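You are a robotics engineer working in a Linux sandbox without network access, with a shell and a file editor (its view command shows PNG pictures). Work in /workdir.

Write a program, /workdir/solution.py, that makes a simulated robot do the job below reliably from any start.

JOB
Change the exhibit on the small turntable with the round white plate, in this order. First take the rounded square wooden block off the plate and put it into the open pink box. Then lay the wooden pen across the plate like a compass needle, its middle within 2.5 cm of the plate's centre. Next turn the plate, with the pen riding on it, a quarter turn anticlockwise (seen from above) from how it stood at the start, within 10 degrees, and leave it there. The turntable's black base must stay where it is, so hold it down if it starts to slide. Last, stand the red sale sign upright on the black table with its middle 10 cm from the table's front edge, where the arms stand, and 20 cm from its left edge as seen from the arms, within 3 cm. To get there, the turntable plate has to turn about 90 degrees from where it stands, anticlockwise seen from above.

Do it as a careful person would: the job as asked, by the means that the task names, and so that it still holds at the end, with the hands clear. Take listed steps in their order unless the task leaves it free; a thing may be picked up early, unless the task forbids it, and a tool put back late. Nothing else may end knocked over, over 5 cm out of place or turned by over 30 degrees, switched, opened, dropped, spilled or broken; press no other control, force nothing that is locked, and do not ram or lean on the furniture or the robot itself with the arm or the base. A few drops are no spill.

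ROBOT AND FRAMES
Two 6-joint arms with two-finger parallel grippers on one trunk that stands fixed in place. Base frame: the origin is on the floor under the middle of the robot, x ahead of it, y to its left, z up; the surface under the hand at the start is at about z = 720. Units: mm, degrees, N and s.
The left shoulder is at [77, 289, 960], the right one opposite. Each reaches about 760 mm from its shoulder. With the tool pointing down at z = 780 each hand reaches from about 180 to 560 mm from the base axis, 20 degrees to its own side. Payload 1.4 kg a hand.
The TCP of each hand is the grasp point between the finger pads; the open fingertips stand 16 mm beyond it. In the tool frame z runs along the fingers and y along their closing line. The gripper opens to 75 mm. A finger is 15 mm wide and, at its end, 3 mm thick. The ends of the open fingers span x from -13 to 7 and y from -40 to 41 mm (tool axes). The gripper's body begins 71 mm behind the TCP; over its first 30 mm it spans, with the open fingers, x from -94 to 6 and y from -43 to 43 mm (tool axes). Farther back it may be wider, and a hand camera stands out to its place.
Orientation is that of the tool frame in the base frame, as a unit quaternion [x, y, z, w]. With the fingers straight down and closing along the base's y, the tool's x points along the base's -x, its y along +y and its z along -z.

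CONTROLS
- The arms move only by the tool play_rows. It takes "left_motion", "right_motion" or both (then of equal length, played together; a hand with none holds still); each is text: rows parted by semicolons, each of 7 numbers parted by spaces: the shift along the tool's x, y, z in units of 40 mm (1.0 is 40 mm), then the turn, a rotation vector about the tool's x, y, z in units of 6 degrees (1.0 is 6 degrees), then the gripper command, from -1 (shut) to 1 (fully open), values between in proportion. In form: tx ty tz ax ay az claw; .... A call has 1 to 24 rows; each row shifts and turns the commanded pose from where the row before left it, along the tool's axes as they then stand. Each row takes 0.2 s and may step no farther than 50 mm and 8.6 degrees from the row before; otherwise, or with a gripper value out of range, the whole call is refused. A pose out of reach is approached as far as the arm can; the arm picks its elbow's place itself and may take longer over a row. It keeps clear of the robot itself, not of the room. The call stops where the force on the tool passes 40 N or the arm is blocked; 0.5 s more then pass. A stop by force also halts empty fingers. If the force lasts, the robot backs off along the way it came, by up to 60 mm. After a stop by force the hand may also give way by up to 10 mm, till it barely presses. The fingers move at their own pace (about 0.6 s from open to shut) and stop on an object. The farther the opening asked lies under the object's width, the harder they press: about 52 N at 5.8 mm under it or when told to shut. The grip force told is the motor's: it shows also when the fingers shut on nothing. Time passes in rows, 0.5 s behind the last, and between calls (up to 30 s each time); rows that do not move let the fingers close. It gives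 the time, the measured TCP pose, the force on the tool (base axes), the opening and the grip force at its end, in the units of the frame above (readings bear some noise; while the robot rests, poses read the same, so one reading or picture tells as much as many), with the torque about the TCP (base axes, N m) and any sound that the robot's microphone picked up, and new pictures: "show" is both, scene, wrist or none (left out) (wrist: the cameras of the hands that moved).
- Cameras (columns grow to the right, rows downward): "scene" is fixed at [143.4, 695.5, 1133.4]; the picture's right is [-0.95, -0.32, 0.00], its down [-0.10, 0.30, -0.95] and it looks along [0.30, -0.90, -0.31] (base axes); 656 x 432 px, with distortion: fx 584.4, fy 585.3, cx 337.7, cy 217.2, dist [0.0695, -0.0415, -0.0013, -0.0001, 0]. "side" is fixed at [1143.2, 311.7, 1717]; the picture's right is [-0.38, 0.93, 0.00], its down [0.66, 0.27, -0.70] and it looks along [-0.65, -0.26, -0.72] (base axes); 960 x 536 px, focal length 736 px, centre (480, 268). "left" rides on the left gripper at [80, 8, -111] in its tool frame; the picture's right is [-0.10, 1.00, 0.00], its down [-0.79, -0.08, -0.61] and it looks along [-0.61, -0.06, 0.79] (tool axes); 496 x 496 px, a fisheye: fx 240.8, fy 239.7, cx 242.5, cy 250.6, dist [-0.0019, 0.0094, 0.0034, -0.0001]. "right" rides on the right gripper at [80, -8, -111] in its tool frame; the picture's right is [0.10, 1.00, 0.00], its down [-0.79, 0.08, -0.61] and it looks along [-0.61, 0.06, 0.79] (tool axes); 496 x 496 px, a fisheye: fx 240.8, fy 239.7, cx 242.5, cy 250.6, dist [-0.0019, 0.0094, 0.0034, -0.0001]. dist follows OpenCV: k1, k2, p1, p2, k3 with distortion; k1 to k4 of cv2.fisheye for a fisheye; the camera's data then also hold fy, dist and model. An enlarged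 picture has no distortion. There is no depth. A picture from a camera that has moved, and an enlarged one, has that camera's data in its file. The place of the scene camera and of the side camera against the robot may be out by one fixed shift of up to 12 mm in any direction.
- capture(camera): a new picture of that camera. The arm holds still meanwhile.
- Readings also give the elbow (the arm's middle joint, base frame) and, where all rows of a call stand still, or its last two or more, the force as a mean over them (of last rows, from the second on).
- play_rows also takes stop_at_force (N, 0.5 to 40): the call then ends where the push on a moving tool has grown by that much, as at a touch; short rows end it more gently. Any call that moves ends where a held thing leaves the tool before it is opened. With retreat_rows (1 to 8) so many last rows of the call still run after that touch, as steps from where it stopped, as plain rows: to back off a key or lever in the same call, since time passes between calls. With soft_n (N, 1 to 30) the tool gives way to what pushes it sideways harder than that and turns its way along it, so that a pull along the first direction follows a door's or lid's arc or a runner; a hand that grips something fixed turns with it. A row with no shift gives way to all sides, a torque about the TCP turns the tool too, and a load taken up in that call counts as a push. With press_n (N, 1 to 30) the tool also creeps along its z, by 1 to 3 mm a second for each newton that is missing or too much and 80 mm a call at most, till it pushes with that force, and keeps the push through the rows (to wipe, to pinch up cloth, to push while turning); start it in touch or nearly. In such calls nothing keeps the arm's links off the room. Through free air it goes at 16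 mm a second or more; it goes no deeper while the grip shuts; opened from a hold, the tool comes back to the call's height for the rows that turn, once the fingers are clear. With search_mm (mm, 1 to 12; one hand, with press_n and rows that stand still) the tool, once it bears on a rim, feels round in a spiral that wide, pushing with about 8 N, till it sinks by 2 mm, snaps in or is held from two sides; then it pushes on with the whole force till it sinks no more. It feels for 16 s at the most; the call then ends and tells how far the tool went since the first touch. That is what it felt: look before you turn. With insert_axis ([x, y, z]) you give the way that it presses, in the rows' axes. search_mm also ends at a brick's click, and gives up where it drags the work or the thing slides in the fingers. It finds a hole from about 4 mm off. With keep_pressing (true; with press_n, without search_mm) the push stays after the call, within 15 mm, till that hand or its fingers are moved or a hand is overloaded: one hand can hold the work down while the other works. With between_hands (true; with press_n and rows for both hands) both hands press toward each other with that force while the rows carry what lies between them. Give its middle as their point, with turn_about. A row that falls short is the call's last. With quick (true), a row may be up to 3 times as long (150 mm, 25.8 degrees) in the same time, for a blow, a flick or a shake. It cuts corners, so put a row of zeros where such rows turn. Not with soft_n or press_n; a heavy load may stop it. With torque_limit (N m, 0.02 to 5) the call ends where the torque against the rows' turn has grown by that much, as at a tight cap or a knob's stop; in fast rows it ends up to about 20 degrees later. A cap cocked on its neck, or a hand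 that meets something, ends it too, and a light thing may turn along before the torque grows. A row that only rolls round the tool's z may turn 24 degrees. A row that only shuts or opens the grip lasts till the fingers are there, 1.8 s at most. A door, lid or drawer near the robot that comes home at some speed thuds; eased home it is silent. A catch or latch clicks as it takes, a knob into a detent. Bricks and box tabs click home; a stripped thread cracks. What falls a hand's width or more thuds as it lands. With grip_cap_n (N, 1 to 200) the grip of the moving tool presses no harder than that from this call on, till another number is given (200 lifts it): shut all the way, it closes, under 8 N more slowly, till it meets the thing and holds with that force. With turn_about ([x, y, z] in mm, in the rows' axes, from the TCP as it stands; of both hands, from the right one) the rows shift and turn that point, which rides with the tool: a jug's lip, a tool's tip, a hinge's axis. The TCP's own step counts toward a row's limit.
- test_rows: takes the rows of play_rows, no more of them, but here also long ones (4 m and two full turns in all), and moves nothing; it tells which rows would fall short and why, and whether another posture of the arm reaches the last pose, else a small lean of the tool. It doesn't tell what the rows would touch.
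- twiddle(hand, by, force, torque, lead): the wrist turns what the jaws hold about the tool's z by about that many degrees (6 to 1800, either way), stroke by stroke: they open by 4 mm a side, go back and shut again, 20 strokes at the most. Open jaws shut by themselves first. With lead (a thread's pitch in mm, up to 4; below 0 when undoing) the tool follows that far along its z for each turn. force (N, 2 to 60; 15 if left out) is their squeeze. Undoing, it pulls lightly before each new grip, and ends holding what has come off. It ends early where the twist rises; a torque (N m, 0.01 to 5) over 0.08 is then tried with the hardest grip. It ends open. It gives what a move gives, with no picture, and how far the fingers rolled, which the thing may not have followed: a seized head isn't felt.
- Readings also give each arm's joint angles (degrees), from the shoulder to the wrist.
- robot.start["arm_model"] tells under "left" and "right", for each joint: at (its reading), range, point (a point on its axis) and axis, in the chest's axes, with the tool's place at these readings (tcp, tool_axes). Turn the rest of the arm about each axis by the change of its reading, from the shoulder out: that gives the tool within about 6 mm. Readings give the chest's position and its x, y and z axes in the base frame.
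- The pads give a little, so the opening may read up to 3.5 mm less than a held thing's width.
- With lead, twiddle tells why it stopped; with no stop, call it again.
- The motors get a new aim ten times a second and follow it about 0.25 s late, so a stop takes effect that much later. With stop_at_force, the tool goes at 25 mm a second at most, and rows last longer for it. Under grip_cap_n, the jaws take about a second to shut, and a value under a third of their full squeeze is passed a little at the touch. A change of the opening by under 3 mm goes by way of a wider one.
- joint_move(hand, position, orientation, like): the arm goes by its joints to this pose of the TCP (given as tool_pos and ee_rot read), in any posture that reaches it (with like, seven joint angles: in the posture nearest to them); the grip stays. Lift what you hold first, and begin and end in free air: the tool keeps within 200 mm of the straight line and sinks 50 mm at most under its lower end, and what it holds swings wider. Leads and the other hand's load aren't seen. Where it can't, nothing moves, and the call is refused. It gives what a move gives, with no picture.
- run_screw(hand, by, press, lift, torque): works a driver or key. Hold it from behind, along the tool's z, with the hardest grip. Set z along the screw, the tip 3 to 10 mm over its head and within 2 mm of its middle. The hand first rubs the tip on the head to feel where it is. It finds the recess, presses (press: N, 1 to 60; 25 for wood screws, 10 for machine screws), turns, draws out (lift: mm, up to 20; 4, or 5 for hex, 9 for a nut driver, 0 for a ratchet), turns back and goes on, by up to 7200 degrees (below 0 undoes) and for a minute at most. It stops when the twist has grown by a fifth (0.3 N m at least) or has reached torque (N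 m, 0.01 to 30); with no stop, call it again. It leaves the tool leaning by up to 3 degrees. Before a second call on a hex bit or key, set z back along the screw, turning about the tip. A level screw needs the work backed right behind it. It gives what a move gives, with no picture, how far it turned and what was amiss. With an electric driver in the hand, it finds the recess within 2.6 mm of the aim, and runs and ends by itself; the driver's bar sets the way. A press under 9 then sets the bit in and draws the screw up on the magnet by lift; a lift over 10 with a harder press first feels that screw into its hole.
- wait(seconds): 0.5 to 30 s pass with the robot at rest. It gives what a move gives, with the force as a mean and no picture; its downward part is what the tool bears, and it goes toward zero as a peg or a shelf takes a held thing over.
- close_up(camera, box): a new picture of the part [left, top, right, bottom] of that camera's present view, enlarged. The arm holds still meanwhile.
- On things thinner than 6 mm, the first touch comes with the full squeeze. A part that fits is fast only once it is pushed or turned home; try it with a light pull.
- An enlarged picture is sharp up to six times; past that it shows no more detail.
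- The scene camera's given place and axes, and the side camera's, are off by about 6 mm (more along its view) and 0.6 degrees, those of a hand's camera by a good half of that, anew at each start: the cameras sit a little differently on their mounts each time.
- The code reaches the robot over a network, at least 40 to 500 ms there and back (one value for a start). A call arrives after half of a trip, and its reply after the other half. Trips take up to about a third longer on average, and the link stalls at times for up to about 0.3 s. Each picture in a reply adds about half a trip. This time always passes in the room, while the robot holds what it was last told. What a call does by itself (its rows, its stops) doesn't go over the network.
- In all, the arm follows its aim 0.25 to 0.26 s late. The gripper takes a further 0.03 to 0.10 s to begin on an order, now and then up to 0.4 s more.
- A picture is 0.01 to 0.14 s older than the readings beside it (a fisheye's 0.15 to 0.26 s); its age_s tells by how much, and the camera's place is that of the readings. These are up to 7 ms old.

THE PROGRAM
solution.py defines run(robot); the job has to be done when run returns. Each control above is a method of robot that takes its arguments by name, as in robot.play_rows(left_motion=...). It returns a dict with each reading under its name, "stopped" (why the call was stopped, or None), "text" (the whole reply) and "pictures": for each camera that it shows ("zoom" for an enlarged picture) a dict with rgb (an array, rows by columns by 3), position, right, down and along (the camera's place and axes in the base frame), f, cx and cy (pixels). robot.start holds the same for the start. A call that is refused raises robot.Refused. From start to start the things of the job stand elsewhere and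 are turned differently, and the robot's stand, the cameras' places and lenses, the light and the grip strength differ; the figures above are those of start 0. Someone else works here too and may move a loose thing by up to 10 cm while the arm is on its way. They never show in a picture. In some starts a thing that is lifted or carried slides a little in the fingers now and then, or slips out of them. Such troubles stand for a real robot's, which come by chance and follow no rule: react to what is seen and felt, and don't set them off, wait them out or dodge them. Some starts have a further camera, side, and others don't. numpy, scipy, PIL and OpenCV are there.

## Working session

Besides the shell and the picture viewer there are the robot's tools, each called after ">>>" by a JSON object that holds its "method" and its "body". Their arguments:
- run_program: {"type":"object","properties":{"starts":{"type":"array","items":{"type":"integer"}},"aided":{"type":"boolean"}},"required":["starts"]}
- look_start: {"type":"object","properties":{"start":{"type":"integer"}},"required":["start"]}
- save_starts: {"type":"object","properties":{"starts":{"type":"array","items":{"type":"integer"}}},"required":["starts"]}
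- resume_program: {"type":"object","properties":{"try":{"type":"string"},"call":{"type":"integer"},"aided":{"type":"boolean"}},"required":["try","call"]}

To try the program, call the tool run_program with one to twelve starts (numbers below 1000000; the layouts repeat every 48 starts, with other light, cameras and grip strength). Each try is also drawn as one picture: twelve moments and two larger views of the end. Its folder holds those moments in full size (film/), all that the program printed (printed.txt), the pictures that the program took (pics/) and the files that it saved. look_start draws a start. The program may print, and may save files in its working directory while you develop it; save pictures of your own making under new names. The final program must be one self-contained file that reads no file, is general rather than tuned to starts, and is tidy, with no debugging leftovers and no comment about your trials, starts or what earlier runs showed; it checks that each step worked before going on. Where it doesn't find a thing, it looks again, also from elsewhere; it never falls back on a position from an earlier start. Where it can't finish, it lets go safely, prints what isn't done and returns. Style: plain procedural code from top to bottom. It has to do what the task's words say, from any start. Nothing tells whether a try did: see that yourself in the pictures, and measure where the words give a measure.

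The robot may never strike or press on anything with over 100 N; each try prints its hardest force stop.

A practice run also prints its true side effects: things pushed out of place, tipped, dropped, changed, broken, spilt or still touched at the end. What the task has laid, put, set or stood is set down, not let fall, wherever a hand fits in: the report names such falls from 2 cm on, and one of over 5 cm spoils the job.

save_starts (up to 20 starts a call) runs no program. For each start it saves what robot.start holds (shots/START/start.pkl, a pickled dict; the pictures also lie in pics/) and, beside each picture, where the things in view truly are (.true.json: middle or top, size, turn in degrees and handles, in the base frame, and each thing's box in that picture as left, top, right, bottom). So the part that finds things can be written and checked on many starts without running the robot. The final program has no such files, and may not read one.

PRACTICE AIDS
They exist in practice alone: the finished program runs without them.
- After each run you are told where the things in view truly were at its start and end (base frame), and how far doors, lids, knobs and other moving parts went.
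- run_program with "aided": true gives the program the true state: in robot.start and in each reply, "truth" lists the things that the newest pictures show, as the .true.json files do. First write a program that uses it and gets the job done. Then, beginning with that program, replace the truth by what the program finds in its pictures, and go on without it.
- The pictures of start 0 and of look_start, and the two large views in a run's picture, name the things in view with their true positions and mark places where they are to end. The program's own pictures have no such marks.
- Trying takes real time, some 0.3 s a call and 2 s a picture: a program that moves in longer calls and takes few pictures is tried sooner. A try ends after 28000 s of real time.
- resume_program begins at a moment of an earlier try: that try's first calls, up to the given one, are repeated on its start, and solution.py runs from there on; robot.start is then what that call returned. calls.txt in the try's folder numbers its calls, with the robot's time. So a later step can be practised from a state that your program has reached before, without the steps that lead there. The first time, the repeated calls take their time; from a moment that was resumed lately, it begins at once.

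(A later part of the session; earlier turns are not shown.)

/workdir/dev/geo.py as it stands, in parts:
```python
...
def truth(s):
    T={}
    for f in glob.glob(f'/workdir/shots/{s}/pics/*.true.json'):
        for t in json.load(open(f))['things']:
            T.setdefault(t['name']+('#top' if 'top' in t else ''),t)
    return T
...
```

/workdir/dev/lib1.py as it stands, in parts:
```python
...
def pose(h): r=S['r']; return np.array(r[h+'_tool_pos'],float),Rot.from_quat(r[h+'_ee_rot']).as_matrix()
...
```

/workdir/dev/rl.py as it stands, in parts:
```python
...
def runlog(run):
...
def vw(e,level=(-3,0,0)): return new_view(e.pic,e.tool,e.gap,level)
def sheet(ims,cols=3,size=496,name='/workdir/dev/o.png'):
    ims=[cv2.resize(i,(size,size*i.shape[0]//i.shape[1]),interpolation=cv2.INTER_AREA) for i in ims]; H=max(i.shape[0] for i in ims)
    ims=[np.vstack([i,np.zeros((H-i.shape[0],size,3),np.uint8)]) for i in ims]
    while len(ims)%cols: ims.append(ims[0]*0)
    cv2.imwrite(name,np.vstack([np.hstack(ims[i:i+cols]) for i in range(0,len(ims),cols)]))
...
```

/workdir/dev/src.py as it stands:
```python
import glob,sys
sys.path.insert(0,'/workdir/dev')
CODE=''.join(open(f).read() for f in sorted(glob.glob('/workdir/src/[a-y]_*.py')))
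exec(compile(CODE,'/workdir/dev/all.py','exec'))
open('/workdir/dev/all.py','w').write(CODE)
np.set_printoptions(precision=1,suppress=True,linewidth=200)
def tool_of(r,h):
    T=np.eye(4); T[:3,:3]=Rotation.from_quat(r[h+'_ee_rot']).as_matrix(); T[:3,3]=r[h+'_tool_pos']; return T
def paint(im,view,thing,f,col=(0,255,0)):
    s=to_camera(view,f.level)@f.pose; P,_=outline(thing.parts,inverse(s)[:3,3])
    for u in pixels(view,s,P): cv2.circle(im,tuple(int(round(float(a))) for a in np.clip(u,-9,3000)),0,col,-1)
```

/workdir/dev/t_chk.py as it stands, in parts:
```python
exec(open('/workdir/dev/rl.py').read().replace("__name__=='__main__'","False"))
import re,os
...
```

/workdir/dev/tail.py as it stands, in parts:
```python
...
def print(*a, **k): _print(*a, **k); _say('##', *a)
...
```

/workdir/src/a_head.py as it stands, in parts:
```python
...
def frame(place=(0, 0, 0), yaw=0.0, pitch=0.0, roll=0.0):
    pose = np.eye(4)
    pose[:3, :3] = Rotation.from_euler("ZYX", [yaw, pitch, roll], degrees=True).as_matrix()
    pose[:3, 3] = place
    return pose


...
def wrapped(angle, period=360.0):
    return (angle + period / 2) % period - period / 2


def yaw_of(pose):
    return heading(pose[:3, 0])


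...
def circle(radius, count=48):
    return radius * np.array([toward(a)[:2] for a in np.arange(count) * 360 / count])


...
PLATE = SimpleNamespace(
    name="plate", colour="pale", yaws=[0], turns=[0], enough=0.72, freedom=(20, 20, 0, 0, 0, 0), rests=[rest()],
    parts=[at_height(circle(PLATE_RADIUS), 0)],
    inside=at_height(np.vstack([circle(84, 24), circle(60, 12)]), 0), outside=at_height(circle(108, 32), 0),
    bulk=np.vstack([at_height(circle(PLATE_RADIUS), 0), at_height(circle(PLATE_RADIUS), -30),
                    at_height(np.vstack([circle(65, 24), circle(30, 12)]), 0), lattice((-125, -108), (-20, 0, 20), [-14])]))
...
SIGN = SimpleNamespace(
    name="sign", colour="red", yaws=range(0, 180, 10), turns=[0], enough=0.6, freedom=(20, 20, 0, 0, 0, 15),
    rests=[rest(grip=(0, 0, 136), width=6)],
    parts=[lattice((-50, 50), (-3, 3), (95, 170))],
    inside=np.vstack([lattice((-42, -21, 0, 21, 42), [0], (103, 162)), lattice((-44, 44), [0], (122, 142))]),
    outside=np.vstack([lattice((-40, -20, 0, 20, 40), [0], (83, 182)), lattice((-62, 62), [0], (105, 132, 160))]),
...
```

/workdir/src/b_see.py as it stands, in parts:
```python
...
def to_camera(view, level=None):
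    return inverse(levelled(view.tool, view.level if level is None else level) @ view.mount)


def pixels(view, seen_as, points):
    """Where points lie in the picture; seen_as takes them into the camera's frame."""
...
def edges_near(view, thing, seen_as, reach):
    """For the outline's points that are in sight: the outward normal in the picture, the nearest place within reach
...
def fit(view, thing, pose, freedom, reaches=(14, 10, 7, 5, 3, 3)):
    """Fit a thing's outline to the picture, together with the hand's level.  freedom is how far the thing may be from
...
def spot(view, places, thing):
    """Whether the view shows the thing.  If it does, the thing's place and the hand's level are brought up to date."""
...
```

```bash
cd /workdir && sed -n 1,330p src/d_job.py
```

```text
# ---------------------------------------------------------------- looking for things

PARKED = {"left": pointing((320, 310, 980), 0, 15), "right": pointing((320, -310, 980), 0, 15)}
LOOKOUTS = {
    "left": [pointing((335, 220, 980), 0, 3), pointing((380, 150, 990), 0, 50), pointing((340, 90, 985), -20, 8),
             pointing((420, 230, 985), -25, 30), pointing((330, 270, 980), 10, 3), pointing((430, 40, 990), -10, 55)],
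    "right": [pointing((340, -260, 950), 0, 8), pointing((380, -370, 980), 0, 12), pointing((350, -140, 960), 25, 12),
              pointing((420, -250, 985), -10, 30), pointing((290, -340, 950), -20, 3)],
}


def look(robot, places, arm, things=()):
    """Take a picture with the hand's camera, level it by the plate and look for things in it.  The view's "found"
    names those that it shows."""
    view = new_view(robot.capture(camera=arm.name)["pictures"][arm.name], arm.tool, arm.gap, arm.level, arm.white)
    if arm.load:
        find_in_hand(view, arm)
    view.found = [thing.name for thing in (PLATE, *things) if spot(view, places, thing)]
    if "plate" in view.found:
        arm.white = colour_cast(view, places)
    arm.level = view.level
    return view


def find_in_hand(view, arm):
    """Bring the load's pose in the fingers up to date, and blank it out of the view.  It counts as having slid down or
    swung only where that fits the picture plainly better."""
    hand, doubt = hand_of(arm), view.doubt
    view.doubt = np.eye(3) * 1e-4
    best = fit(view, arm.load, hand @ arm.hold, (10, 3, 0, 0, 0, 3))
    freedom = (6, 3, 6, 0, 0, 3) if arm.load is SIGN else (6, 3, 6, 3, 10, 3)
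    slid = max((fit(view, arm.load, shifted(hand @ arm.hold, -drop * UP), freedom) for drop in (0, 9, 18, 27)),
               key=lambda one: one.quality)
    view.quality = (best.quality, slid.quality)
    if slid.quality > best.quality + 0.1:
        best = slid
    if best.quality > 0.6:
        arm.hold = inverse(hand) @ best.pose
    view.doubt = doubt
    hide(view, inverse(view.mount) @ arm.hold, np.vstack(arm.load.parts))


def locate(robot, places, arm, thing, also=()):
    """Look for a thing from where the hand is, then from one lookout after the other."""
    for lookout in [None] + LOOKOUTS[arm.name]:
        if lookout is not None:
            travel(robot, places, arm, lookout)
        if thing.name in look(robot, places, arm, (*also, thing)).found:
            return
    raise Setback(f"the {thing.name} isn't to be seen")


def park(robot, places, arm):
    if distance_between(hand_of(arm), PARKED[arm.name]) > 30:
        travel(robot, places, arm, PARKED[arm.name])


def take_over(robot, places, arms, name):
    """The arm of that name, once the other one is out of its way."""
    park(robot, places, arms["left" if name == "right" else "right"])
    return arms[name]


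def find(robot, places, arms, thing, first):
    """Look for a thing with one arm and, failing that, with the other."""
    try:
        locate(robot, places, take_over(robot, places, arms, first), thing)
    except Setback:
        locate(robot, places, take_over(robot, places, arms, "left" if first == "right" else "right"), thing)


# ---------------------------------------------------------------- taking things and setting them down

# arm: the usual one.  pitch: the hand's best pitch; with the block it leans back far enough to stay over the box.
# lift and rise: how high the thing is lifted, and brought over its place.  leg: how far the hand goes between looks.
HANDLING = {"block": SimpleNamespace(arm="right", pitch=35, lift=35, rise=75, leg=600),
            "pen": SimpleNamespace(arm="left", pitch=25, lift=40, rise=30, leg=600),
            "sign": SimpleNamespace(arm="left", pitch=15, lift=22, rise=22, leg=130)}


def destination(places, arm, thing):
    """Where a thing is to stand, and the heading that it should have there."""
    if thing is BLOCK:
        return np.r_[places["box"][:2, 3], BOX_FLOOR_Z], heading(places["box"][:3, 3] - arm.shoulder) / 2
    if thing is PEN:
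        return places["plate"][:3, 3], heading(places["plate"][:3, 3] - SHOULDERS["left"])
    return carried(places["table"], (100, -200, 0)), yaw_of(places["table"]) + 90


def plan_set_down(places, arm, thing, hold, lie, chosen=None):
    """The hand's best pose for standing a thing at its place, and the pose above it.  It keeps close to an earlier
    choice."""
    place, best_yaw = destination(places, arm, thing)
    options = []
    for turn in range(-180, 180, 5):
        hand = frame(place, best_yaw + turn) @ lie.pose @ inverse(hold)
        cost = abs(wrapped(turn, 180)) / 2 + (60 if thing is SIGN and abs(turn) > 90 else 0)
        if chosen:
            cost = abs(wrapped(turn - chosen.turn)) * 4
        options.append(option(cost, [hand, shifted(hand, HANDLING[thing.name].rise * UP)], 45, turn=turn))
    return cheapest(arm, options, obstacles(places, without=[thing.name, "box"]))


def backed(hand, back, rise):
    return shifted(hand, rise * UP - back * hand[:3, 2])


def pinches(point, yaw, width, pitch):
    """Ways to pinch the block or the pen with the fingertips at a point.  From "hover" the hand takes a last look,
    then it goes by "approach" to "start" and shuts at "end"."""
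    hand = pointing(point, yaw, pitch) @ frame(-FINGERTIP)
    hover = backed(hand, 25, 50)
    for cost, room in (0, 44), (4, 31), (15, 18):
        yield option(cost, [hand, hover], min(width + room, OPEN), hover=hover, approach=[shifted(hand, 25 * UP)],
                     start=hand, end=hand, shove=np.zeros(3))


def board_grasps(point, length_yaw, width, pitch):
    """Ways to take the sign by its board.  A far sign can only be reached askew: the hand then goes a little to the
    side, and comes back while the fingers shut and swing the board in between them, which shoves it forward.  The last
    look is always taken from one side, since the board's edge alone tells little."""
    for skew in range(-55, 56, 5):
        yaw, sine = length_yaw + skew, np.sin(np.radians(skew))
        end = pointing(point - 10 * np.sin(np.radians(pitch)) * toward(yaw), yaw, pitch)
        start = shifted(end, 25 * sine * toward(yaw + 90))
        approach = [backed(start, 75, 30), backed(start, 55, 10)]
        for aside in (165 * sine - 85, 165 * sine + 85) if abs(skew) < 30 else [0]:
            hover = shifted(approach[0], aside * toward(yaw + 90))
            yield option(1.2 * abs(skew) + abs(aside) / 15, [start, shifted(end, 22 * UP), hover], OPEN, hover=hover,
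                         approach=approach, start=start, end=end, shove=50 * (1 - np.cos(np.radians(skew))) * toward(yaw))


def hold_in(hand, pose):
    """A thing's pose in the tool frame, once the shutting fingers have brought it into line."""
    turn = wrapped(heading(hand[:3, 1]) - 90 - yaw_of(pose), 180)
    return inverse(hand) @ nudged(pose, np.r_[0, 0, 0, 0, 0, turn])


def plan_grasp(places, arm, thing):
    """The best grasp from which the thing can also be set down at its place, or None."""
    pose = places[thing.name]
    lie = rest_of(thing, pose)
    point = carried(footprint(thing, pose), lie.grip)
    options = []
    for pitch, side in product(range(0, 86 if thing is SIGN else 46, 5), (0, 180)):
        grasps = list((board_grasps if thing is SIGN else pinches)(point, yaw_of(pose) + side, lie.width, pitch))
        delivery = plan_set_down(places, arm, thing, hold_in(grasps[0].end, pose), lie)
        for grasp in grasps if delivery else []:
            grasp.cost += 0.6 * abs(pitch - HANDLING[thing.name].pitch) + delivery.cost
            grasp.cost += min(distance_between(grasp.hover, hand_of(arm)) / 6, 10)
            options.append(grasp)
    return cheapest(arm, options, obstacles(places, without=[thing.name]))


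def best_arm(places, arms, thing):
    """The name of the arm that takes a thing to its place with most ease."""
    plans = {name: plan_grasp(places, arm, thing) for name, arm in arms.items()}
    costs = {name: plan.cost + (0 if name == HANDLING[thing.name].arm else 40 if thing is not SIGN else 300)
             for name, plan in plans.items() if plan}
    if not costs:
        raise Setback(f"neither arm has a clear way to the {thing.name}")
    return min(costs, key=costs.get)


def advance(robot, places, arm, goal, leg):
    """Go one leg of the way to a goal."""
    way = along(hand_of(arm), route(places, arm, hand_of(arm), goal))
    gone = np.cumsum([np.linalg.norm(one[:3, 3] - other[:3, 3]) for one, other in zip([hand_of(arm)] + way, way)])
    way = way if gone[-1] < 1.25 * leg else way[:np.searchsorted(gone, leg) + 1]
    move(robot, arm, way, 25, 1)
    if distance_between(hand_of(arm), way[-1]) > 40:
        raise Setback(f"the {arm.name} arm doesn't get where it is sent")


def pick_up(robot, places, arm, thing):
    """Go to a thing, see that it is still there, take it and lift it clear."""
    if arm.opening < OPEN:
        grip(robot, arm, OPEN)
    seen = False
    for _ in range(12):
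        grasp = needed(plan_grasp(places, arm, thing), f"the {thing.name}")
        if seen and distance_between(grasp.hover, hand_of(arm)) < 35:
            break
        advance(robot, places, arm, grasp.hover, HANDLING[thing.name].leg)
        seen = thing.name in look(robot, places, arm, [thing]).found
        if not seen and distance_between(grasp.hover, hand_of(arm)) < 45:
            locate(robot, places, arm, thing)
    else:
        raise Setback(f"the {thing.name} doesn't stay in one place")
    move(robot, arm, grasp.approach, 20, 1, grasp.opening)
    move(robot, arm, [grasp.start], 10)
    if thing is SIGN:
        move(robot, arm, [grasp.end], 2, opening=6)
    grip(robot, arm, 0)
    if abs(arm.gap - rest_of(thing, places[thing.name]).width - 2) > 5.5:
        raise Setback(f"the fingers missed the {thing.name}")
    arm.load, arm.hold = thing, hold_in(hand_of(arm), shifted(places.pop(thing.name), grasp.shove))
    move(robot, arm, [shifted(hand_of(arm), HANDLING[thing.name].lift * UP)], 10, 1)


def check_hold(arm):
    if arm.gap < 3:
        raise Setback(f"the {arm.load.name} slipped out of the fingers")


def carry(robot, places, arm):
    """Bring the load over its place, leg by leg, and give the hand's pose for setting it down."""
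    thing, plan = arm.load, None
    for _ in range(14):
        check_hold(arm)
        view = look(robot, places, arm, [BOX] if thing is BLOCK else [])
        lie = rest_of(thing, hand_of(arm) @ arm.hold)
        plan = needed(plan_set_down(places, arm, thing, arm.hold, lie, plan), f"the place for the {thing.name}")
        hand, hover = plan.hands
        if distance_between(hover, hand_of(arm)) > 25:
            advance(robot, places, arm, hover, HANDLING[thing.name].leg)
        elif thing is BLOCK and "box" not in view.found:
            locate(robot, places, arm, BOX)
        else:
            return hand
    raise Setback(f"the {thing.name} doesn't get to its place")


def set_down(robot, places, arm, hand):
    """Lower the load until it stands, let go of it and draw back."""
    thing = arm.load
    move(robot, arm, [shifted(hand, 12 * UP)], 15, 1)
    move(robot, arm, [shifted(hand, -1 * UP)], 6)
    check_hold(arm)
    places[thing.name] = hand @ arm.hold
    arm.load = arm.hold = None
    grip(robot, arm, OPEN if thing is SIGN else min(arm.gap + 30, OPEN))
    move(robot, arm, [backed(hand_of(arm), 10, 70)], 15)


def transfer(robot, places, arms, thing):
    """Find a thing and take it to its place.  Gives the arm that did it."""
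    find(robot, places, arms, thing, HANDLING[thing.name].arm)
    arm = take_over(robot, places, arms, best_arm(places, arms, thing))
    pick_up(robot, places, arm, thing)
    set_down(robot, places, arm, carry(robot, places, arm))
    return arm


def let_go(robot, places, arm):
    """After a setback: lower whatever is still held onto what is under it, open the hand and lift it clear."""
    if arm.load:
        thing, pose = arm.load, hand_of(arm) @ arm.hold
        fall = max(0, carried(pose, thing.bulk)[:, 2].min() - ground(places, thing, pose[:3, 3]))
        places[thing.name] = standing(places, thing, pose)
        arm.load = arm.hold = None
        if arm.gap > 3:
            with suppress(Setback):
                move(robot, arm, [shifted(hand_of(arm), -fall * UP)], 8)
    if hand_of(arm)[2, 3] < 930:
        with suppress(Setback):
            grip(robot, arm, OPEN if hand_of(arm)[2, 3] > 830 else np.clip(arm.gap + 30, arm.opening, OPEN))
            move(robot, arm, [backed(hand_of(arm), 10, 70)], 15)


# ---------------------------------------------------------------- the plate

LETTERING_RADII = np.arange(66, 90, 0.5)


def plate_viewpoint(places, arm):
    """A pose from which the hand's camera sees the whole plate below the fingers."""
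    centre = places["plate"][:3, 3]
    options = [option(pitch, [pointing(centre, heading(centre - arm.shoulder), pitch) @ frame((-55, 0, -120))], OPEN)
               for pitch in range(25, 51, 5)]
    return needed(cheapest(arm, options, obstacles(places)), "a view of the plate").hands[0]


def read_plate(robot, places, arm, viewpoint, things=()):
    """A close view of the plate.  Its "lettering" is the print on the plate's border, unrolled by half degrees."""
    travel(robot, places, arm, viewpoint, 1)
    view = look(robot, places, arm, things)
    if "plate" not in view.found:
        raise Setback("the plate isn't to be seen")
    rings = np.array([at_height(circle(radius, 720), 0) for radius in LETTERING_RADII]) + places["plate"][:3, 3]
    border = np.clip(pixels(view, to_camera(view), rings[-1]), 0, np.array(view.free.shape[::-1]) - 1)
    box = [int(value) for value in (*border.min(axis=0), *border.max(axis=0))]
    picture = robot.close_up(camera=arm.name, box=box)["pictures"]["zoom"]
    close = new_view(picture, arm.tool, arm.gap, arm.level, arm.white)
    spots = pixels(close, to_camera(close), rings)
    grey = gaussian_filter(sampled(close.colours["grey"], spots), 1, mode=("nearest", "wrap"))
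    paper = grey_closing(grey, size=(11, 9), mode=("nearest", "wrap"))
    wood = gaussian_filter(sampled(close.colours["wood"], spots), 1.5, mode=("nearest", "wrap"))
    covered = (wood > np.median(wood) + 0.35) | (paper < 0.6 * np.median(paper)) | ~in_sight(close, spots)
    ink = np.minimum(1 - grey / paper, 0.15) * ~grey_dilation(covered, size=(9, 11), mode=("nearest", "wrap"))
    view.lettering = gaussian_filter(ink, 0.8, mode="wrap") - gaussian_filter(ink, (2, 8), mode="wrap")
    return view


def lettering_turn(before, after):
    """By how much the print has turned from one close view to another, or None where no good match stands out."""
    turns = np.arange(-90, 270, 0.5)
    columns = np.argmax(gaussian_filter1d((before ** 2).sum(axis=0), 20, mode="wrap")) + np.arange(-50, 51)
    word = unit(before[4:-4, columns % 720].ravel())
    match = np.array([max(word @ unit(after[row:row + len(before) - 8, (columns + round(2 * turn)) % 720].ravel())
                          for row in range(9)) for turn in turns])
    best = np.argmax(match)
    rival = match[np.abs(wrapped(turns - turns[best])) > 4].max()
    return turns[best] if match[best] > max(0.5, 1.4 * rival) else None


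def inspect_exhibit(robot, places, arms, plate):
    """See how far the pen lies from the middle of the plate, and bring the plate's turn and its base's slide up to date.
    The turn is followed by the pen that rides on the plate, and set right by the print where that can be made out."""
    view = read_plate(robot, places, take_over(robot, places, arms, "left"), plate.viewpoint, [PEN])
    pen_yaw = yaw_of(places["pen"]) if "pen" in view.found else None
    if pen_yaw is not None and plate.pen_yaw is not None:
        plate.turned += wrapped(pen_yaw - plate.pen_yaw - plate.pushed / 2, 180) + plate.pushed / 2
    by_print = lettering_turn(plate.lettering, view.lettering)
    if by_print is None or abs(by_print - plate.turned) > 5:
        print("inspect", by_print, round(plate.turned, 1))
    if by_print is not None:
        plate.turned = by_print
    plate.pen_yaw, plate.pushed, plate.slid = pen_yaw, 0.0, apart(places["plate"], plate.home)
    plate.pen_off = np.inf if pen_yaw is None else apart(places["pen"], places["plate"])


def push_plate_round(robot, places, arm, angle, press):
    """Turn the plate with the shut fingertips laid on it beside the pen, pressed on by so many mm."""
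    centre = places["plate"][:3, 3]
    inward = heading(arm.shoulder - centre)

    def tips_at(bearing, pitch, height=0.0):
```

```bash
cd /workdir && sed -n '331,$p' src/d_job.py; cat dev/tail.py
```

```text
        return pointing(centre + 70 * toward(bearing) + height * UP, inward + 180, pitch) @ frame(-FINGERTIP)

    options = []
    for offset in range(-170, 181, 10):
        first = inward + offset - angle
        if abs(np.sin(np.radians(first - yaw_of(places["pen"])))) > 0.6:
            options += [option(abs(offset) / 5 + pitch / 5, [tips_at(first + angle * k / 3, pitch, 5) for k in range(4)],
                               0, first=first, pitch=pitch) for pitch in (20, 30, 40)]
    stroke = needed(cheapest(arm, options, obstacles(places, without=["plate", "pen"])), "the plate")
    grip(robot, arm, 0)
    travel(robot, places, arm, tips_at(stroke.first, stroke.pitch, 60))
    move(robot, arm, [tips_at(stroke.first, stroke.pitch, 6)], 12, 1)
    touched = heading(carried(hand_of(arm), FINGERTIP) - centre)
    move(robot, arm, [shifted(hand_of(arm), -(6 + press) * UP)], 4)
    for _ in range(3):
        tips = carried(hand_of(arm), FINGERTIP) - centre
        left = wrapped(touched + angle - heading(tips))
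        if abs(left) > 1.5:
            bearings = np.linspace(0, left, int(abs(left) / 6) + 2)[1:] + heading(tips)
            move(robot, arm, [tips_at(bearing, stroke.pitch, tips[2]) for bearing in bearings])
    move(robot, arm, [shifted(hand_of(arm), (press + 70) * UP)], 8)


# ---------------------------------------------------------------- the steps

def survey(robot, places, arms, plate):
    """Find what stands on the table, and note how the plate stands before anything is touched."""
    left, right = arms["left"], arms["right"]
    travel(robot, places, right, LOOKOUTS["right"][0])
    look(robot, places, right, [BOX])
    park(robot, places, right)
    for lookout in LOOKOUTS["left"][:2]:
        travel(robot, places, left, lookout)
        look(robot, places, left, [thing for thing in (TABLE, PEN, SIGN) if thing.name not in places])
    for thing in PLATE, SIGN, TABLE:
        if thing.name not in places:
            find(robot, places, arms, thing, "left")
    plate.viewpoint = plate_viewpoint(places, take_over(robot, places, arms, "left"))
    plate.lettering = read_plate(robot, places, left, plate.viewpoint, [BLOCK]).lettering
    plate.home = places["plate"]


def box_the_block(robot, places, arms, plate):
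    if "box" not in places:
        find(robot, places, arms, BOX, "right")
    arm = transfer(robot, places, arms, BLOCK)
    locate(robot, places, arm, BLOCK, also=[BOX])
    if (np.abs(carried(inverse(places["box"]), places["block"][:3, 3])[:2]) > (75, 35)).any():
        raise Setback("the block isn't in the box")


def lay_the_pen(robot, places, arms, plate):
    plate.pen_yaw = None
    transfer(robot, places, arms, PEN)
    inspect_exhibit(robot, places, arms, plate)
    if plate.pen_off > 14:
        raise Setback("the pen isn't in the middle of the plate")


def turn_the_plate(robot, places, arms, plate, tolerance=4):
    """Turn the plate stroke by stroke.  The fingertips press harder where they slip or where the base begins to slide,
    which holds it down."""
    press = 7.0
    for _ in range(8):
        before, slid = plate.turned, plate.slid
        pushed = plate.pushed
        inspect_exhibit(robot, places, arms, plate)
        if plate.pen_off > 20:
            lay_the_pen(robot, places, arms, plate)
        if abs(plate.turned - 90) < tolerance:
            return
        if pushed and (wrapped(plate.turned - before) / pushed < 0.4 or plate.slid > slid + 5):
            press = min(press + 4, 19)
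        plate.pushed = wrapped(90 - plate.turned)
        push_plate_round(robot, places, arms["left"], plate.pushed, press)
    raise Setback("the plate doesn't come round to a quarter turn")


def stand_the_sign(robot, places, arms, plate):
    transfer(robot, places, arms, SIGN)
    arm = take_over(robot, places, arms, "left")
    travel(robot, places, arm, pointing(destination(places, arm, SIGN)[0] + (30, 30, 265), 0, 3))
    grip(robot, arm, 0)
    locate(robot, places, arm, SIGN, also=[TABLE])
    place, yaw = destination(places, arm, SIGN)
    print("sign off by", (places["sign"][:2, 3] - place[:2]).round(), round(wrapped(yaw_of(places["sign"]) - yaw, 180)))
    if apart(places["sign"], frame(place)) > 14 or abs(wrapped(yaw_of(places["sign"]) - yaw, 180)) > 25:
        raise Setback("the sign isn't at its place")


def check_the_exhibit(robot, places, arms, plate):
    turn_the_plate(robot, places, arms, plate, tolerance=8)


def clear_hands(robot, places, arms):
    for arm in sorted(arms.values(), key=lambda one: -distance_between(hand_of(one), PARKED[one.name])):
        let_go(robot, places, arm)
        with suppress(Setback):
            park(robot, places, arm)


def attempt(robot, places, arms, plate, step):
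    """Try a step until it has worked, a few times at the most."""
    for _ in range(5):
        try:
            step(robot, places, arms, plate)
            return True
        except (Setback, robot.Refused) as setback:
            print("setback:", setback)
            clear_hands(robot, places, arms)
    return False


def run(robot):
    arms = {name: new_arm(name, robot.start) for name in SHOULDERS}
    places = {}
    plate = SimpleNamespace(turned=0.0, pushed=0.0, slid=0.0, pen_yaw=None)
    steps = [survey, box_the_block, lay_the_pen, turn_the_plate, stand_the_sign, check_the_exhibit]
    while steps and attempt(robot, places, arms, plate, steps[0]):
        steps.pop(0)
    clear_hands(robot, places, arms)
    print("not done: " + ", ".join(step.__name__.replace("_", " ") for step in steps) if steps else "done")


# ---------------------------------------------------------------- development recorder
import pickle as _pk, sys as _sys, traceback as _tb, time as _time
np.set_printoptions(precision=1, suppress=True, linewidth=200)
_LOG, _TXT, _TRUE = [], [], {}
_NAMES = {'wooden soap bar': 'block', 'gift box': 'box', 'wooden pen': 'pen', 'turntable plate': 'plate', 'sale sign': 'sign'}
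def _stack():
    return '>'.join(f.name for f in _tb.extract_stack() if f.name[0] not in '_<' and f.name in globals() and f.name not in ('run', 'attempt', 'follow', 'play', 'look'))
def _say(*a): _TXT.append(' '.join(str(x) for x in a))
_print = print
def print(*a, **k): _print(*a, **k); _say('##', *a)
class _Rec:
    def __init__(self, robot): self.r = robot; self.start = robot.start; self.Refused = robot.Refused; self.n = 0
    def __getattr__(self, name):
        def call(**kw):
            rep = getattr(self.r, name)(**kw); self.n += 1; _TRUE['n'] = self.n
            _LOG.append((name, kw, {k: v for k, v in rep.items() if k != 'text'}))
            if name in ('capture', 'close_up'):
                _TRUE['now'] = {_NAMES[t['name']]: t for t in rep.get('truth', []) if t['name'] in _NAMES and 'centre' in t}
            return rep
        return call
_spot, _move, _look, _run, _fih = spot, move, look, run, find_in_hand
def spot(view, places, thing):
    ok = _spot(view, places, thing); t = _TRUE.get('now', {}).get(thing.name)
    o = '    %s %s' % (thing.name, 'q%.2f' % getattr(view, 'quality', 0))
    if ok: o += ' at %s yaw %.0f tilt %.0f' % (places[thing.name][:3, 3], yaw_of(places[thing.name]), tilt_of(places[thing.name]))
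    else: o += ' NOT FOUND'
    if t: o += '  TRUE %s yaw %s tilt %s %s' % (t['centre'], t.get('yaw'), t.get('tilt'), t.get('now', ''))
    _say(o); return ok
def find_in_hand(view, arm):
    old = hand_of(arm) @ arm.hold; r = _fih(view, arm); new = hand_of(arm) @ arm.hold; t = _TRUE.get('now', {}).get(arm.load.name)
    _say('    held q%.2f/%.2f' % view.quality, new[:3, 3], 'yaw %.0f tilt %.0f' % (yaw_of(new), tilt_of(new)), 'change', untwist(inverse(old) @ new), 'TRUE', t and (t['centre'], t.get('yaw'), t.get('tilt')))
    return r
def look(robot, places, arm, *a, **k):
    _say(_TRUE.get('n', 0) + 1, 'LOOK', _stack()); v = _look(robot, places, arm, *a, **k); _say('    level', v.level); return v
def move(robot, arm, goals, *a, **k):
    n = _TRUE.get('n', 0)
    try: _move(robot, arm, goals, *a, **k)
    finally:
        H = hand_of(arm); g = goals[-1]; e = np.r_[H[:3, 3] - g[:3, 3], untwist(H @ inverse(g))[3:]]
        _say('%d-%d' % (n + 1, _TRUE.get('n', 0)), arm.name[0], _stack(), len(goals), g[:3, 3].round().astype(int), 'y%.0f p%.0f' % (heading(np.cross(g[:3, 1], UP)), np.degrees(np.arccos(np.clip(-g[2, 2], -1, 1)))), 'err', e[:3], '%.1f' % np.linalg.norm(e[3:]), 'gap', arm.gap, 'F', np.round(_LOG[-1][2][arm.name + '_wrist_force']).astype(int))
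def run(robot):
    t0 = _time.process_time()
    try: _run(_Rec(robot))
    except Exception: _print(_tb.format_exc()[-1200:])
    _print('calls', len(_LOG), 'pictures', sum(c[0] != 'play_rows' for c in _LOG), 'cpu %.0f' % (_time.process_time() - t0))
    _pk.dump((robot.start, _LOG), open('log.pkl', 'wb')); open('trace.txt', 'w').write('\n'.join(_TXT) + '\n')
```

```bash
cd /workdir && cat dev/rl.py && ls dev && python dev/rl.py 014_start20 95 98 100 103 105 92
```

```text
exec(open('/workdir/dev/src.py').read())
import pickle,glob
NAMES={'wooden soap bar':'block','gift box':'box','wooden pen':'pen','turntable plate':'plate','sale sign':'sign'}
def runlog(run):
    d=run if run.startswith('/') else sorted(glob.glob('/workdir/runs/*'+run))[-1]
    st,L=pickle.load(open(d+'/log.pkl','rb')); last=st; out={}
    for n,(name,kw,r) in enumerate(L,1):
        if 'left_tool_pos' in r: last=r
        if name in('capture','close_up'):
            h=kw['camera']; p=list(r['pictures'].values())[0]
            tr={NAMES[t['name']]:t for t in r.get('truth',[]) if t['name'] in NAMES and 'centre' in t}
            out[n]=SimpleNamespace(pic=p,hand=h,tool=tool_of(last,h),gap=last[h+'_finger_gap'],truth=tr,zoom=name=='close_up')
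    return out
def vw(e,level=(-3,0,0)): return new_view(e.pic,e.tool,e.gap,level)
def sheet(ims,cols=3,size=496,name='/workdir/dev/o.png'):
    ims=[cv2.resize(i,(size,size*i.shape[0]//i.shape[1]),interpolation=cv2.INTER_AREA) for i in ims]; H=max(i.shape[0] for i in ims)
    ims=[np.vstack([i,np.zeros((H-i.shape[0],size,3),np.uint8)]) for i in ims]
    while len(ims)%cols: ims.append(ims[0]*0)
    cv2.imwrite(name,np.vstack([np.hstack(ims[i:i+cols]) for i in range(0,len(ims),cols)]))
def bgr(e,tag=''):
    im=e.pic['rgb'][:,:,::-1].copy(); cv2.putText(im,str(tag),(5,22),0,0.7,(0,255,255),2); return im
if __name__=='__main__' and sys.argv[0].endswith('rl.py'):
    E=runlog(sys.argv[1]); sheet([bgr(E[int(n)],n) for n in sys.argv[2:]])
all.py
build.sh
chk.pkl
dims.py
ed.py
exp2.py
exp3.py
exp4.py
exp5.py
fit0.py
fr.py
geo.py
herr.py
kin.py
lib0.py
lib1.py
m_left.png
m_right.png
m_scene.png
m_side.png
mont.py
o.png
ov.py
reach.py
rl.py
src.py
src_v1
summ.py
t1.py
t_chk.py
t_let.py
t_plan.py
t_see.py
tail.py
tile.py
tr.sh
```

View /workdir/dev/o.png

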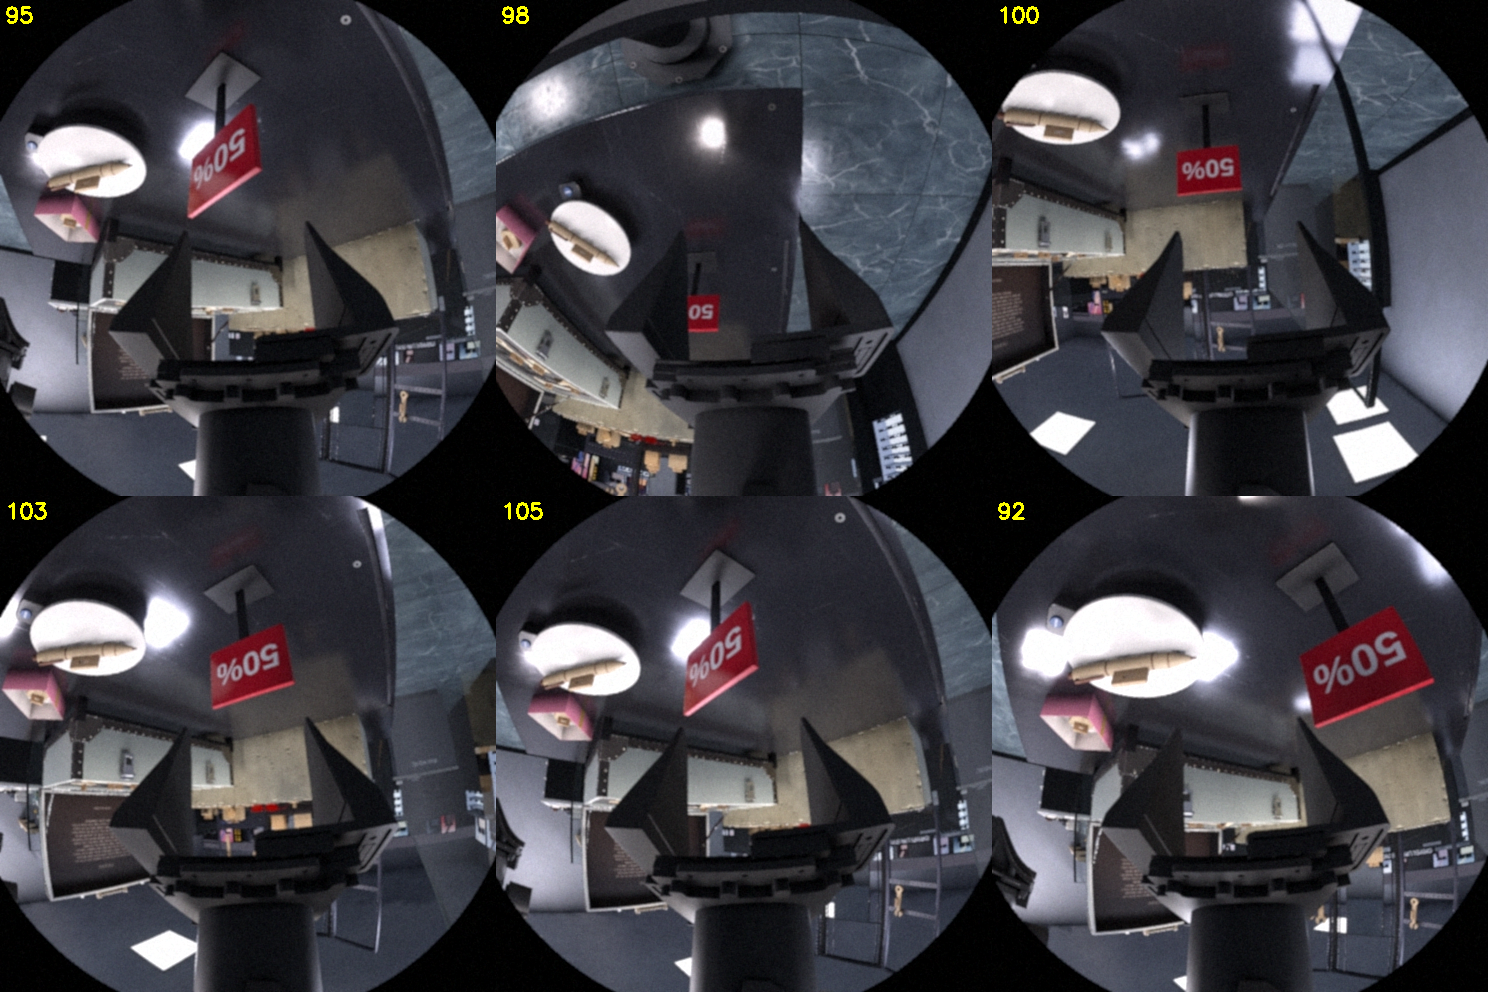

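```bash
cd /workdir && cat dev/src.py && cat > dev/t_x.py <<'E'
exec(open('/workdir/dev/rl.py').read().split("if __name__")[0])
E=runlog('014_start20')
ims=[]
for n in (95,105,103):
    e=E[n]; v=vw(e,(-4,1,1.5)); places={'plate':frame((482,-96,762)),'sign':frame((603,107,720),89)}
    spot(v,places,PLATE)
    f=fit(v,SIGN,places['sign'],SIGN.freedom); print(n,f.quality,f.pose[:3,3],yaw_of(f.pose),f.level, v.level)
    ed=edges_near(v,SIGN,to_camera(v,f.level)@f.pose,4)
    print(np.round(ed.offsets,1)); print(np.round(ed.drops,1))
    sp=pixels(v,to_camera(v,f.level)@f.pose,ed.points)
    c=sp.mean(0).astype(int); x0,y0=c-80
    for im in (e.pic['rgb'][:,:,::-1], cv2.cvtColor((np.clip(v.colours['red']/2,0,1)*255).astype(np.uint8),cv2.COLOR_GRAY2BGR)):
        z=cv2.resize(im[y0:y0+160,x0:x0+160],None,fx=4,fy=4,interpolation=cv2.INTER_CUBIC)
        for p in sp: cv2.circle(z,tuple(((p-[x0,y0]+.5)*4).astype(int)),1,(0,255,0),-1)
        ims.append(z)
sheet(ims[::2]+ims[1::2])
E
python dev/t_x.py
```

```text
import glob,sys
sys.path.insert(0,'/workdir/dev')
CODE=''.join(open(f).read() for f in sorted(glob.glob('/workdir/src/[a-y]_*.py')))
exec(compile(CODE,'/workdir/dev/all.py','exec'))
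open('/workdir/dev/all.py','w').write(CODE)
np.set_printoptions(precision=1,suppress=True,linewidth=200)
def tool_of(r,h):
    T=np.eye(4); T[:3,:3]=Rotation.from_quat(r[h+'_ee_rot']).as_matrix(); T[:3,3]=r[h+'_tool_pos']; return T
def paint(im,view,thing,f,col=(0,255,0)):
    s=to_camera(view,f.level)@f.pose; P,_=outline(thing.parts,inverse(s)[:3,3])
    for u in pixels(view,s,P): cv2.circle(im,tuple(int(round(float(a))) for a in np.clip(u,-9,3000)),0,col,-1)
95 0.4903130482522128 [600.1 104.4 720. ] 89.38870559104092 [1.8 1.7 2.1] [-4.6  1.1  1.6]
[-0.   0.5  0.7  0.5  0.4  0.1  0.1 -0.  -0.   0.1  0.1  0.3  0.1 -0.1 -0.   0.  -0.1 -0.2 -0.1 -0.  -0.   0.1 -0.4 -0.6 -0.3  2.  -1.4 -1.5 -1.5 -1.  -1.5 -1.5 -1.5 -1.5 -1.5 -1.8 -1.5 -2.  -2.
 -2.4 -2.5 -2.5 -2.6 -2.6 -3.  -2.9 -3.  -3.  -3.  -3.  -3.  -3.  -3.  -3.  -3.  -3.  -3.4 -3.3 -4.5 -0.7  1.2  0.1 -0.   0.4  0.3 -0.1 -0.5 -0.1 -0.   0.   0.3  0.  -0.3 -0.4 -4.  -4.  -4.  -4.
 -4.  -1.3 -0.8 -0.9 -1.1 -1.3 -2.1 -2.8 -2.8 -3.  -3.4 -4.  -4.  -4.  -4.5 -4.5 -4.5 -4.5 -4.5 -4.5 -4.3 -3.7 -3.  -2.2 -1.8 -1.3 -0.8 -0.9 -1.5 -2.  -2.  -2.  -2.  -2.  -2.  -2.  -2.  -2.  -2.
 -2.  -2.5 -1.  -0.6]
[ 1.   1.   1.1  1.2  1.1  1.1  1.1  1.1  1.1  1.1  1.   1.   1.1  1.1  1.1  1.1  1.1  1.1  1.1  1.1  1.1  1.1  1.1  1.2  1.2  0.7  0.6  0.8  0.9  0.8  1.2  1.2  1.   1.   1.   0.8  0.8  0.7  0.7
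  0.7  0.7  0.8  0.7  0.8  0.7  0.8  0.8  0.8  0.9  1.1  1.   1.   1.   0.9  0.9  0.9  0.9  0.8  0.6  0.6  0.5  0.6  0.7  0.7  0.7  0.6  0.5  0.6  0.8  0.9  0.9  0.9  0.7  0.3 -0.  -0.  -0.  -0.
 -0.   0.   0.4  0.8  0.9  0.9  0.7  0.8  0.7  0.7  0.6  0.6  0.6  0.6  0.5  0.5  0.5  0.5  0.5  0.5  0.6  0.6  0.6  0.7  0.7  0.9  1.   1.   1.1  1.1  1.1  1.4  1.3  1.3  1.3  1.4  1.4  1.4  1.4
  1.2  0.9  0.9  1.1]
105 0.5418998280294589 [602.  105.6 720. ] 89.02657757768766 [4.7 1.8 2.1] [-4.1  1.   1.6]
[-0.2  0.3  0.5  0.5  0.5  0.3 -0.1 -0.5 -0.4  0.1  0.   0.3  0.2  0.1  0.1 -0.  -0.2  0.   0.1 -0.1 -0.3 -0.3 -0.2 -0.1 -0.3  1.  -0.4 -0.7 -1.  -0.9 -0.9 -1.  -1.  -0.9 -0.5 -0.6 -0.5 -0.7 -1.1
 -1.2 -1.4 -1.2 -1.5 -1.5 -1.5 -1.9 -2.  -2.  -2.  -2.  -2.  -2.  -2.  -2.  -2.  -2.  -2.  -2.  -2.8  0.   0.5 -0.1 -0.1 -0.  -0.1 -0.4 -0.6 -0.4 -0.3 -0.3 -0.2 -0.2 -0.6 -0.6 -4.  -4.  -4.  -4.
 -4.  -4.  -1.6 -1.7 -1.5 -2.2 -3.  -3.7 -4.  -4.5 -4.5 -4.5 -4.5 -4.5 -4.5 -4.5 -4.5 -4.5 -4.5 -4.5 -4.5 -4.2 -3.5 -2.5 -1.9 -1.5 -1.  -1.  -2.  -2.5 -2.  -2.  -2.  -2.  -2.  -2.  -2.  -2.  -2.
 -2.  -2.  -1.  -0.8]
[ 1.   1.2  1.2  1.1  1.1  1.2  1.2  1.2  1.1  1.1  1.1  1.   1.1  1.1  1.2  1.1  1.1  1.1  1.1  1.1  1.1  1.2  1.2  1.3  1.2  0.5  0.5  0.7  0.7  0.8  0.8  1.   1.1  1.2  1.   0.9  0.8  0.8  0.8
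  0.8  0.7  0.8  0.7  0.8  0.7  0.7  0.8  0.9  0.9  0.9  0.9  1.1  1.1  1.   1.1  1.   0.9  0.9  0.8  0.7  0.7  0.8  0.8  0.9  0.8  0.7  0.7  0.8  0.9  1.   1.2  1.   0.7  0.2 -0.  -0.  -0.  -0.
 -0.  -0.   0.4  0.9  0.7  0.8  0.4  0.8  0.5  0.5  0.5  0.4  0.3  0.2  0.3  0.2  0.2  0.2  0.3  0.4  0.5  0.6  0.6  0.6  0.8  0.9  0.9  0.8  1.   1.3  1.1  1.1  1.   1.3  1.4  1.4  1.3  1.4  1.4
  1.3  0.7  0.9  1.1]
103 0.9561568878083516 [603.  107.6 720. ] 89.12131142926894 [-3.8  1.   1.5] [-4.6  1.1  1.8]
[ 0.1  0.   0.1  0.1  0.   0.1 -0.  -0.1 -0.2 -0.1 -0.2 -0.3 -0.2 -0.3 -0.2 -0.3 -0.6 -0.6 -0.5 -0.8 -0.7 -1.  -0.9 -0.7  0.1  0.7  0.8  1.   0.7  0.7  0.7  0.8  0.6  0.6  0.5  0.5  0.4  0.3  0.4
  0.3  0.2  0.   0.   0.1  0.1 -0.   0.  -0.1 -0.1 -0.2 -0.4 -0.4 -0.4 -0.3 -0.4 -0.5 -0.6 -0.7 -0.6 -0.4 -0.1  0.2 -0.1 -0.1 -0.1 -0.2 -0.1 -0.4 -0.2 -0.4 -0.5 -0.4 -0.5 -0.6 -0.4 -0.1 -0.5 -0.2
 -0.2 -0.6 -0.3 -0.5 -0.3  0.  -0.1 -0.1  0.3  0.5  0.5  0.3  0.3  0.3  0.2  0.3  0.3  0.3  0.4  0.4  0.4  0.5  0.4  0.8  0.8  0.7  0.5  0.3  0.2  0.  -0.  -0.   0.1  0.1 -0.  -0.   0.  -0.1 -0.3
 -0.2 -0.4  0.2 -0.1]
[1.3 1.2 1.2 1.3 1.2 1.3 1.2 1.3 1.2 1.2 1.2 1.2 1.2 1.3 1.2 1.1 1.2 1.2 1.2 1.2 1.2 1.1 1.2 1.2 1.3 1.2 1.5 1.5 1.6 1.6 1.7 1.7 1.6 1.6 1.6 1.5 1.5 1.6 1.6 1.6 1.5 1.4 1.5 1.5 1.6 1.7 1.7 1.6 1.6
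 1.6 1.5 1.4 1.4 1.4 1.3 1.3 1.3 1.2 1.1 1.2 1.  1.6 1.5 1.3 1.1 0.9 0.8 0.8 0.8 0.7 0.7 0.7 0.7 0.7 0.6 0.6 0.6 0.6 0.7 0.8 0.9 1.  1.2 1.5 1.6 1.2 1.7 1.6 1.5 1.6 1.6 1.6 1.6 1.6 1.5 1.5 1.5 1.5
 1.6 1.5 1.4 1.3 1.3 1.4 1.3 1.5 1.6 1.6 1.7 1.6 1.5 1.5 1.5 1.6 1.5 1.4 1.3 1.3 1.  1.1 1.2]
```

View /workdir/dev/o.png

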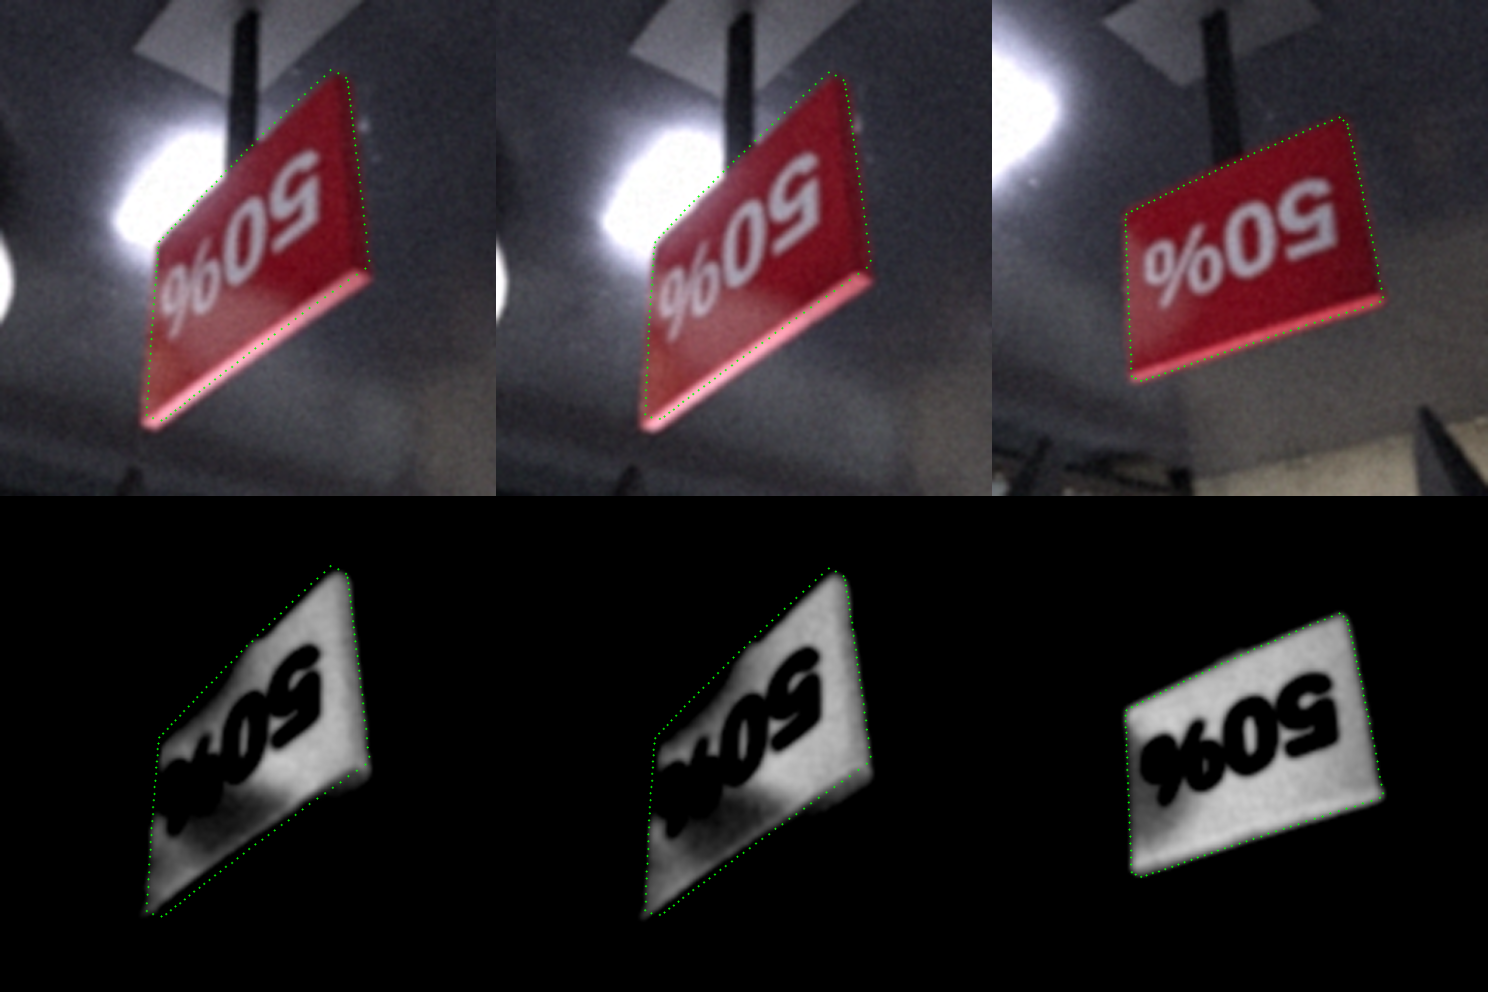

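```bash
cd /workdir && nproc && cat > dev/t_red.py <<'E'
exec(open('/workdir/dev/rl.py').read().split("if __name__")[0])
from multiprocessing import Pool
cv2.setNumThreads(1)
def variants(pic):
    r,g,b=np.moveaxis(cv2.GaussianBlur(pic['rgb'].astype(np.float32),(0,0),0.7),2,0)
    return {'old':np.maximum(r-1.4*g-0.2*b,0)/60,
            'a':np.maximum(r-np.maximum(g,b)-np.abs(g-b),0)/50,
            'b':np.maximum(r-np.maximum(g,b)-np.abs(g-b+0.12*(r-g))-4,0)/55}
def one(d):
    out=[]
    for n,e in runlog(d).items():
        if e.zoom or 'sign' not in e.truth or abs(e.truth['sign']['centre'][2]-805)>1 or e.hand!='left': continue
        t=e.truth['sign']; v=vw(e); places={}
        if 'plate' in e.truth:
            places['plate']=frame((*e.truth['plate']['centre'][:2],762)); spot(v,places,PLATE)
        row={}
        for k,im in variants(e.pic).items():
            w=SimpleNamespace(**vars(v)); w.colours=dict(v.colours,red=im); p=dict(places)
            ok=spot(w,p,SIGN)
            row[k]=(w.quality,)+((*(p['sign'][:2,3]-t['centre'][:2]),wrapped(yaw_of(p['sign'])-t['yaw'],180)) if ok else (np.nan,)*3)
        out.append((d[-11:],n,row))
    return out
if __name__=='__main__':
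    ds=sorted(glob.glob('/workdir/runs/01[34]_*'))
    R=sum(Pool(4).map(one,ds,1),[])
    pickle.dump(R,open('/workdir/dev/red.pkl','wb'))
    for k in R[0][2]:
        A=np.array([r[2][k] for r in R]); ok=~np.isnan(A[:,1]); er=np.hypot(A[ok,1],A[ok,2])
        print(k,len(A),'found',ok.sum(),'q>.85',(A[:,0]>.85).sum(),'meanq %.3f'%A[:,0].mean(),'err med %.1f'%np.median(er),'>25',(er>25).sum(),'yaw>10',(np.abs(A[ok,3])>10).sum())
E
time python dev/t_red.py
```

```text
2
old 587 found 361 q>.85 295 meanq 0.658 err med 11.6 >25 12 yaw>10 16
a 587 found 438 q>.85 390 meanq 0.765 err med 9.1 >25 19 yaw>10 23
b 587 found 437 q>.85 393 meanq 0.764 err med 9.1 >25 14 yaw>10 18
real	1m38.124s
user	2m37.391s
sys	0m1.478s
```

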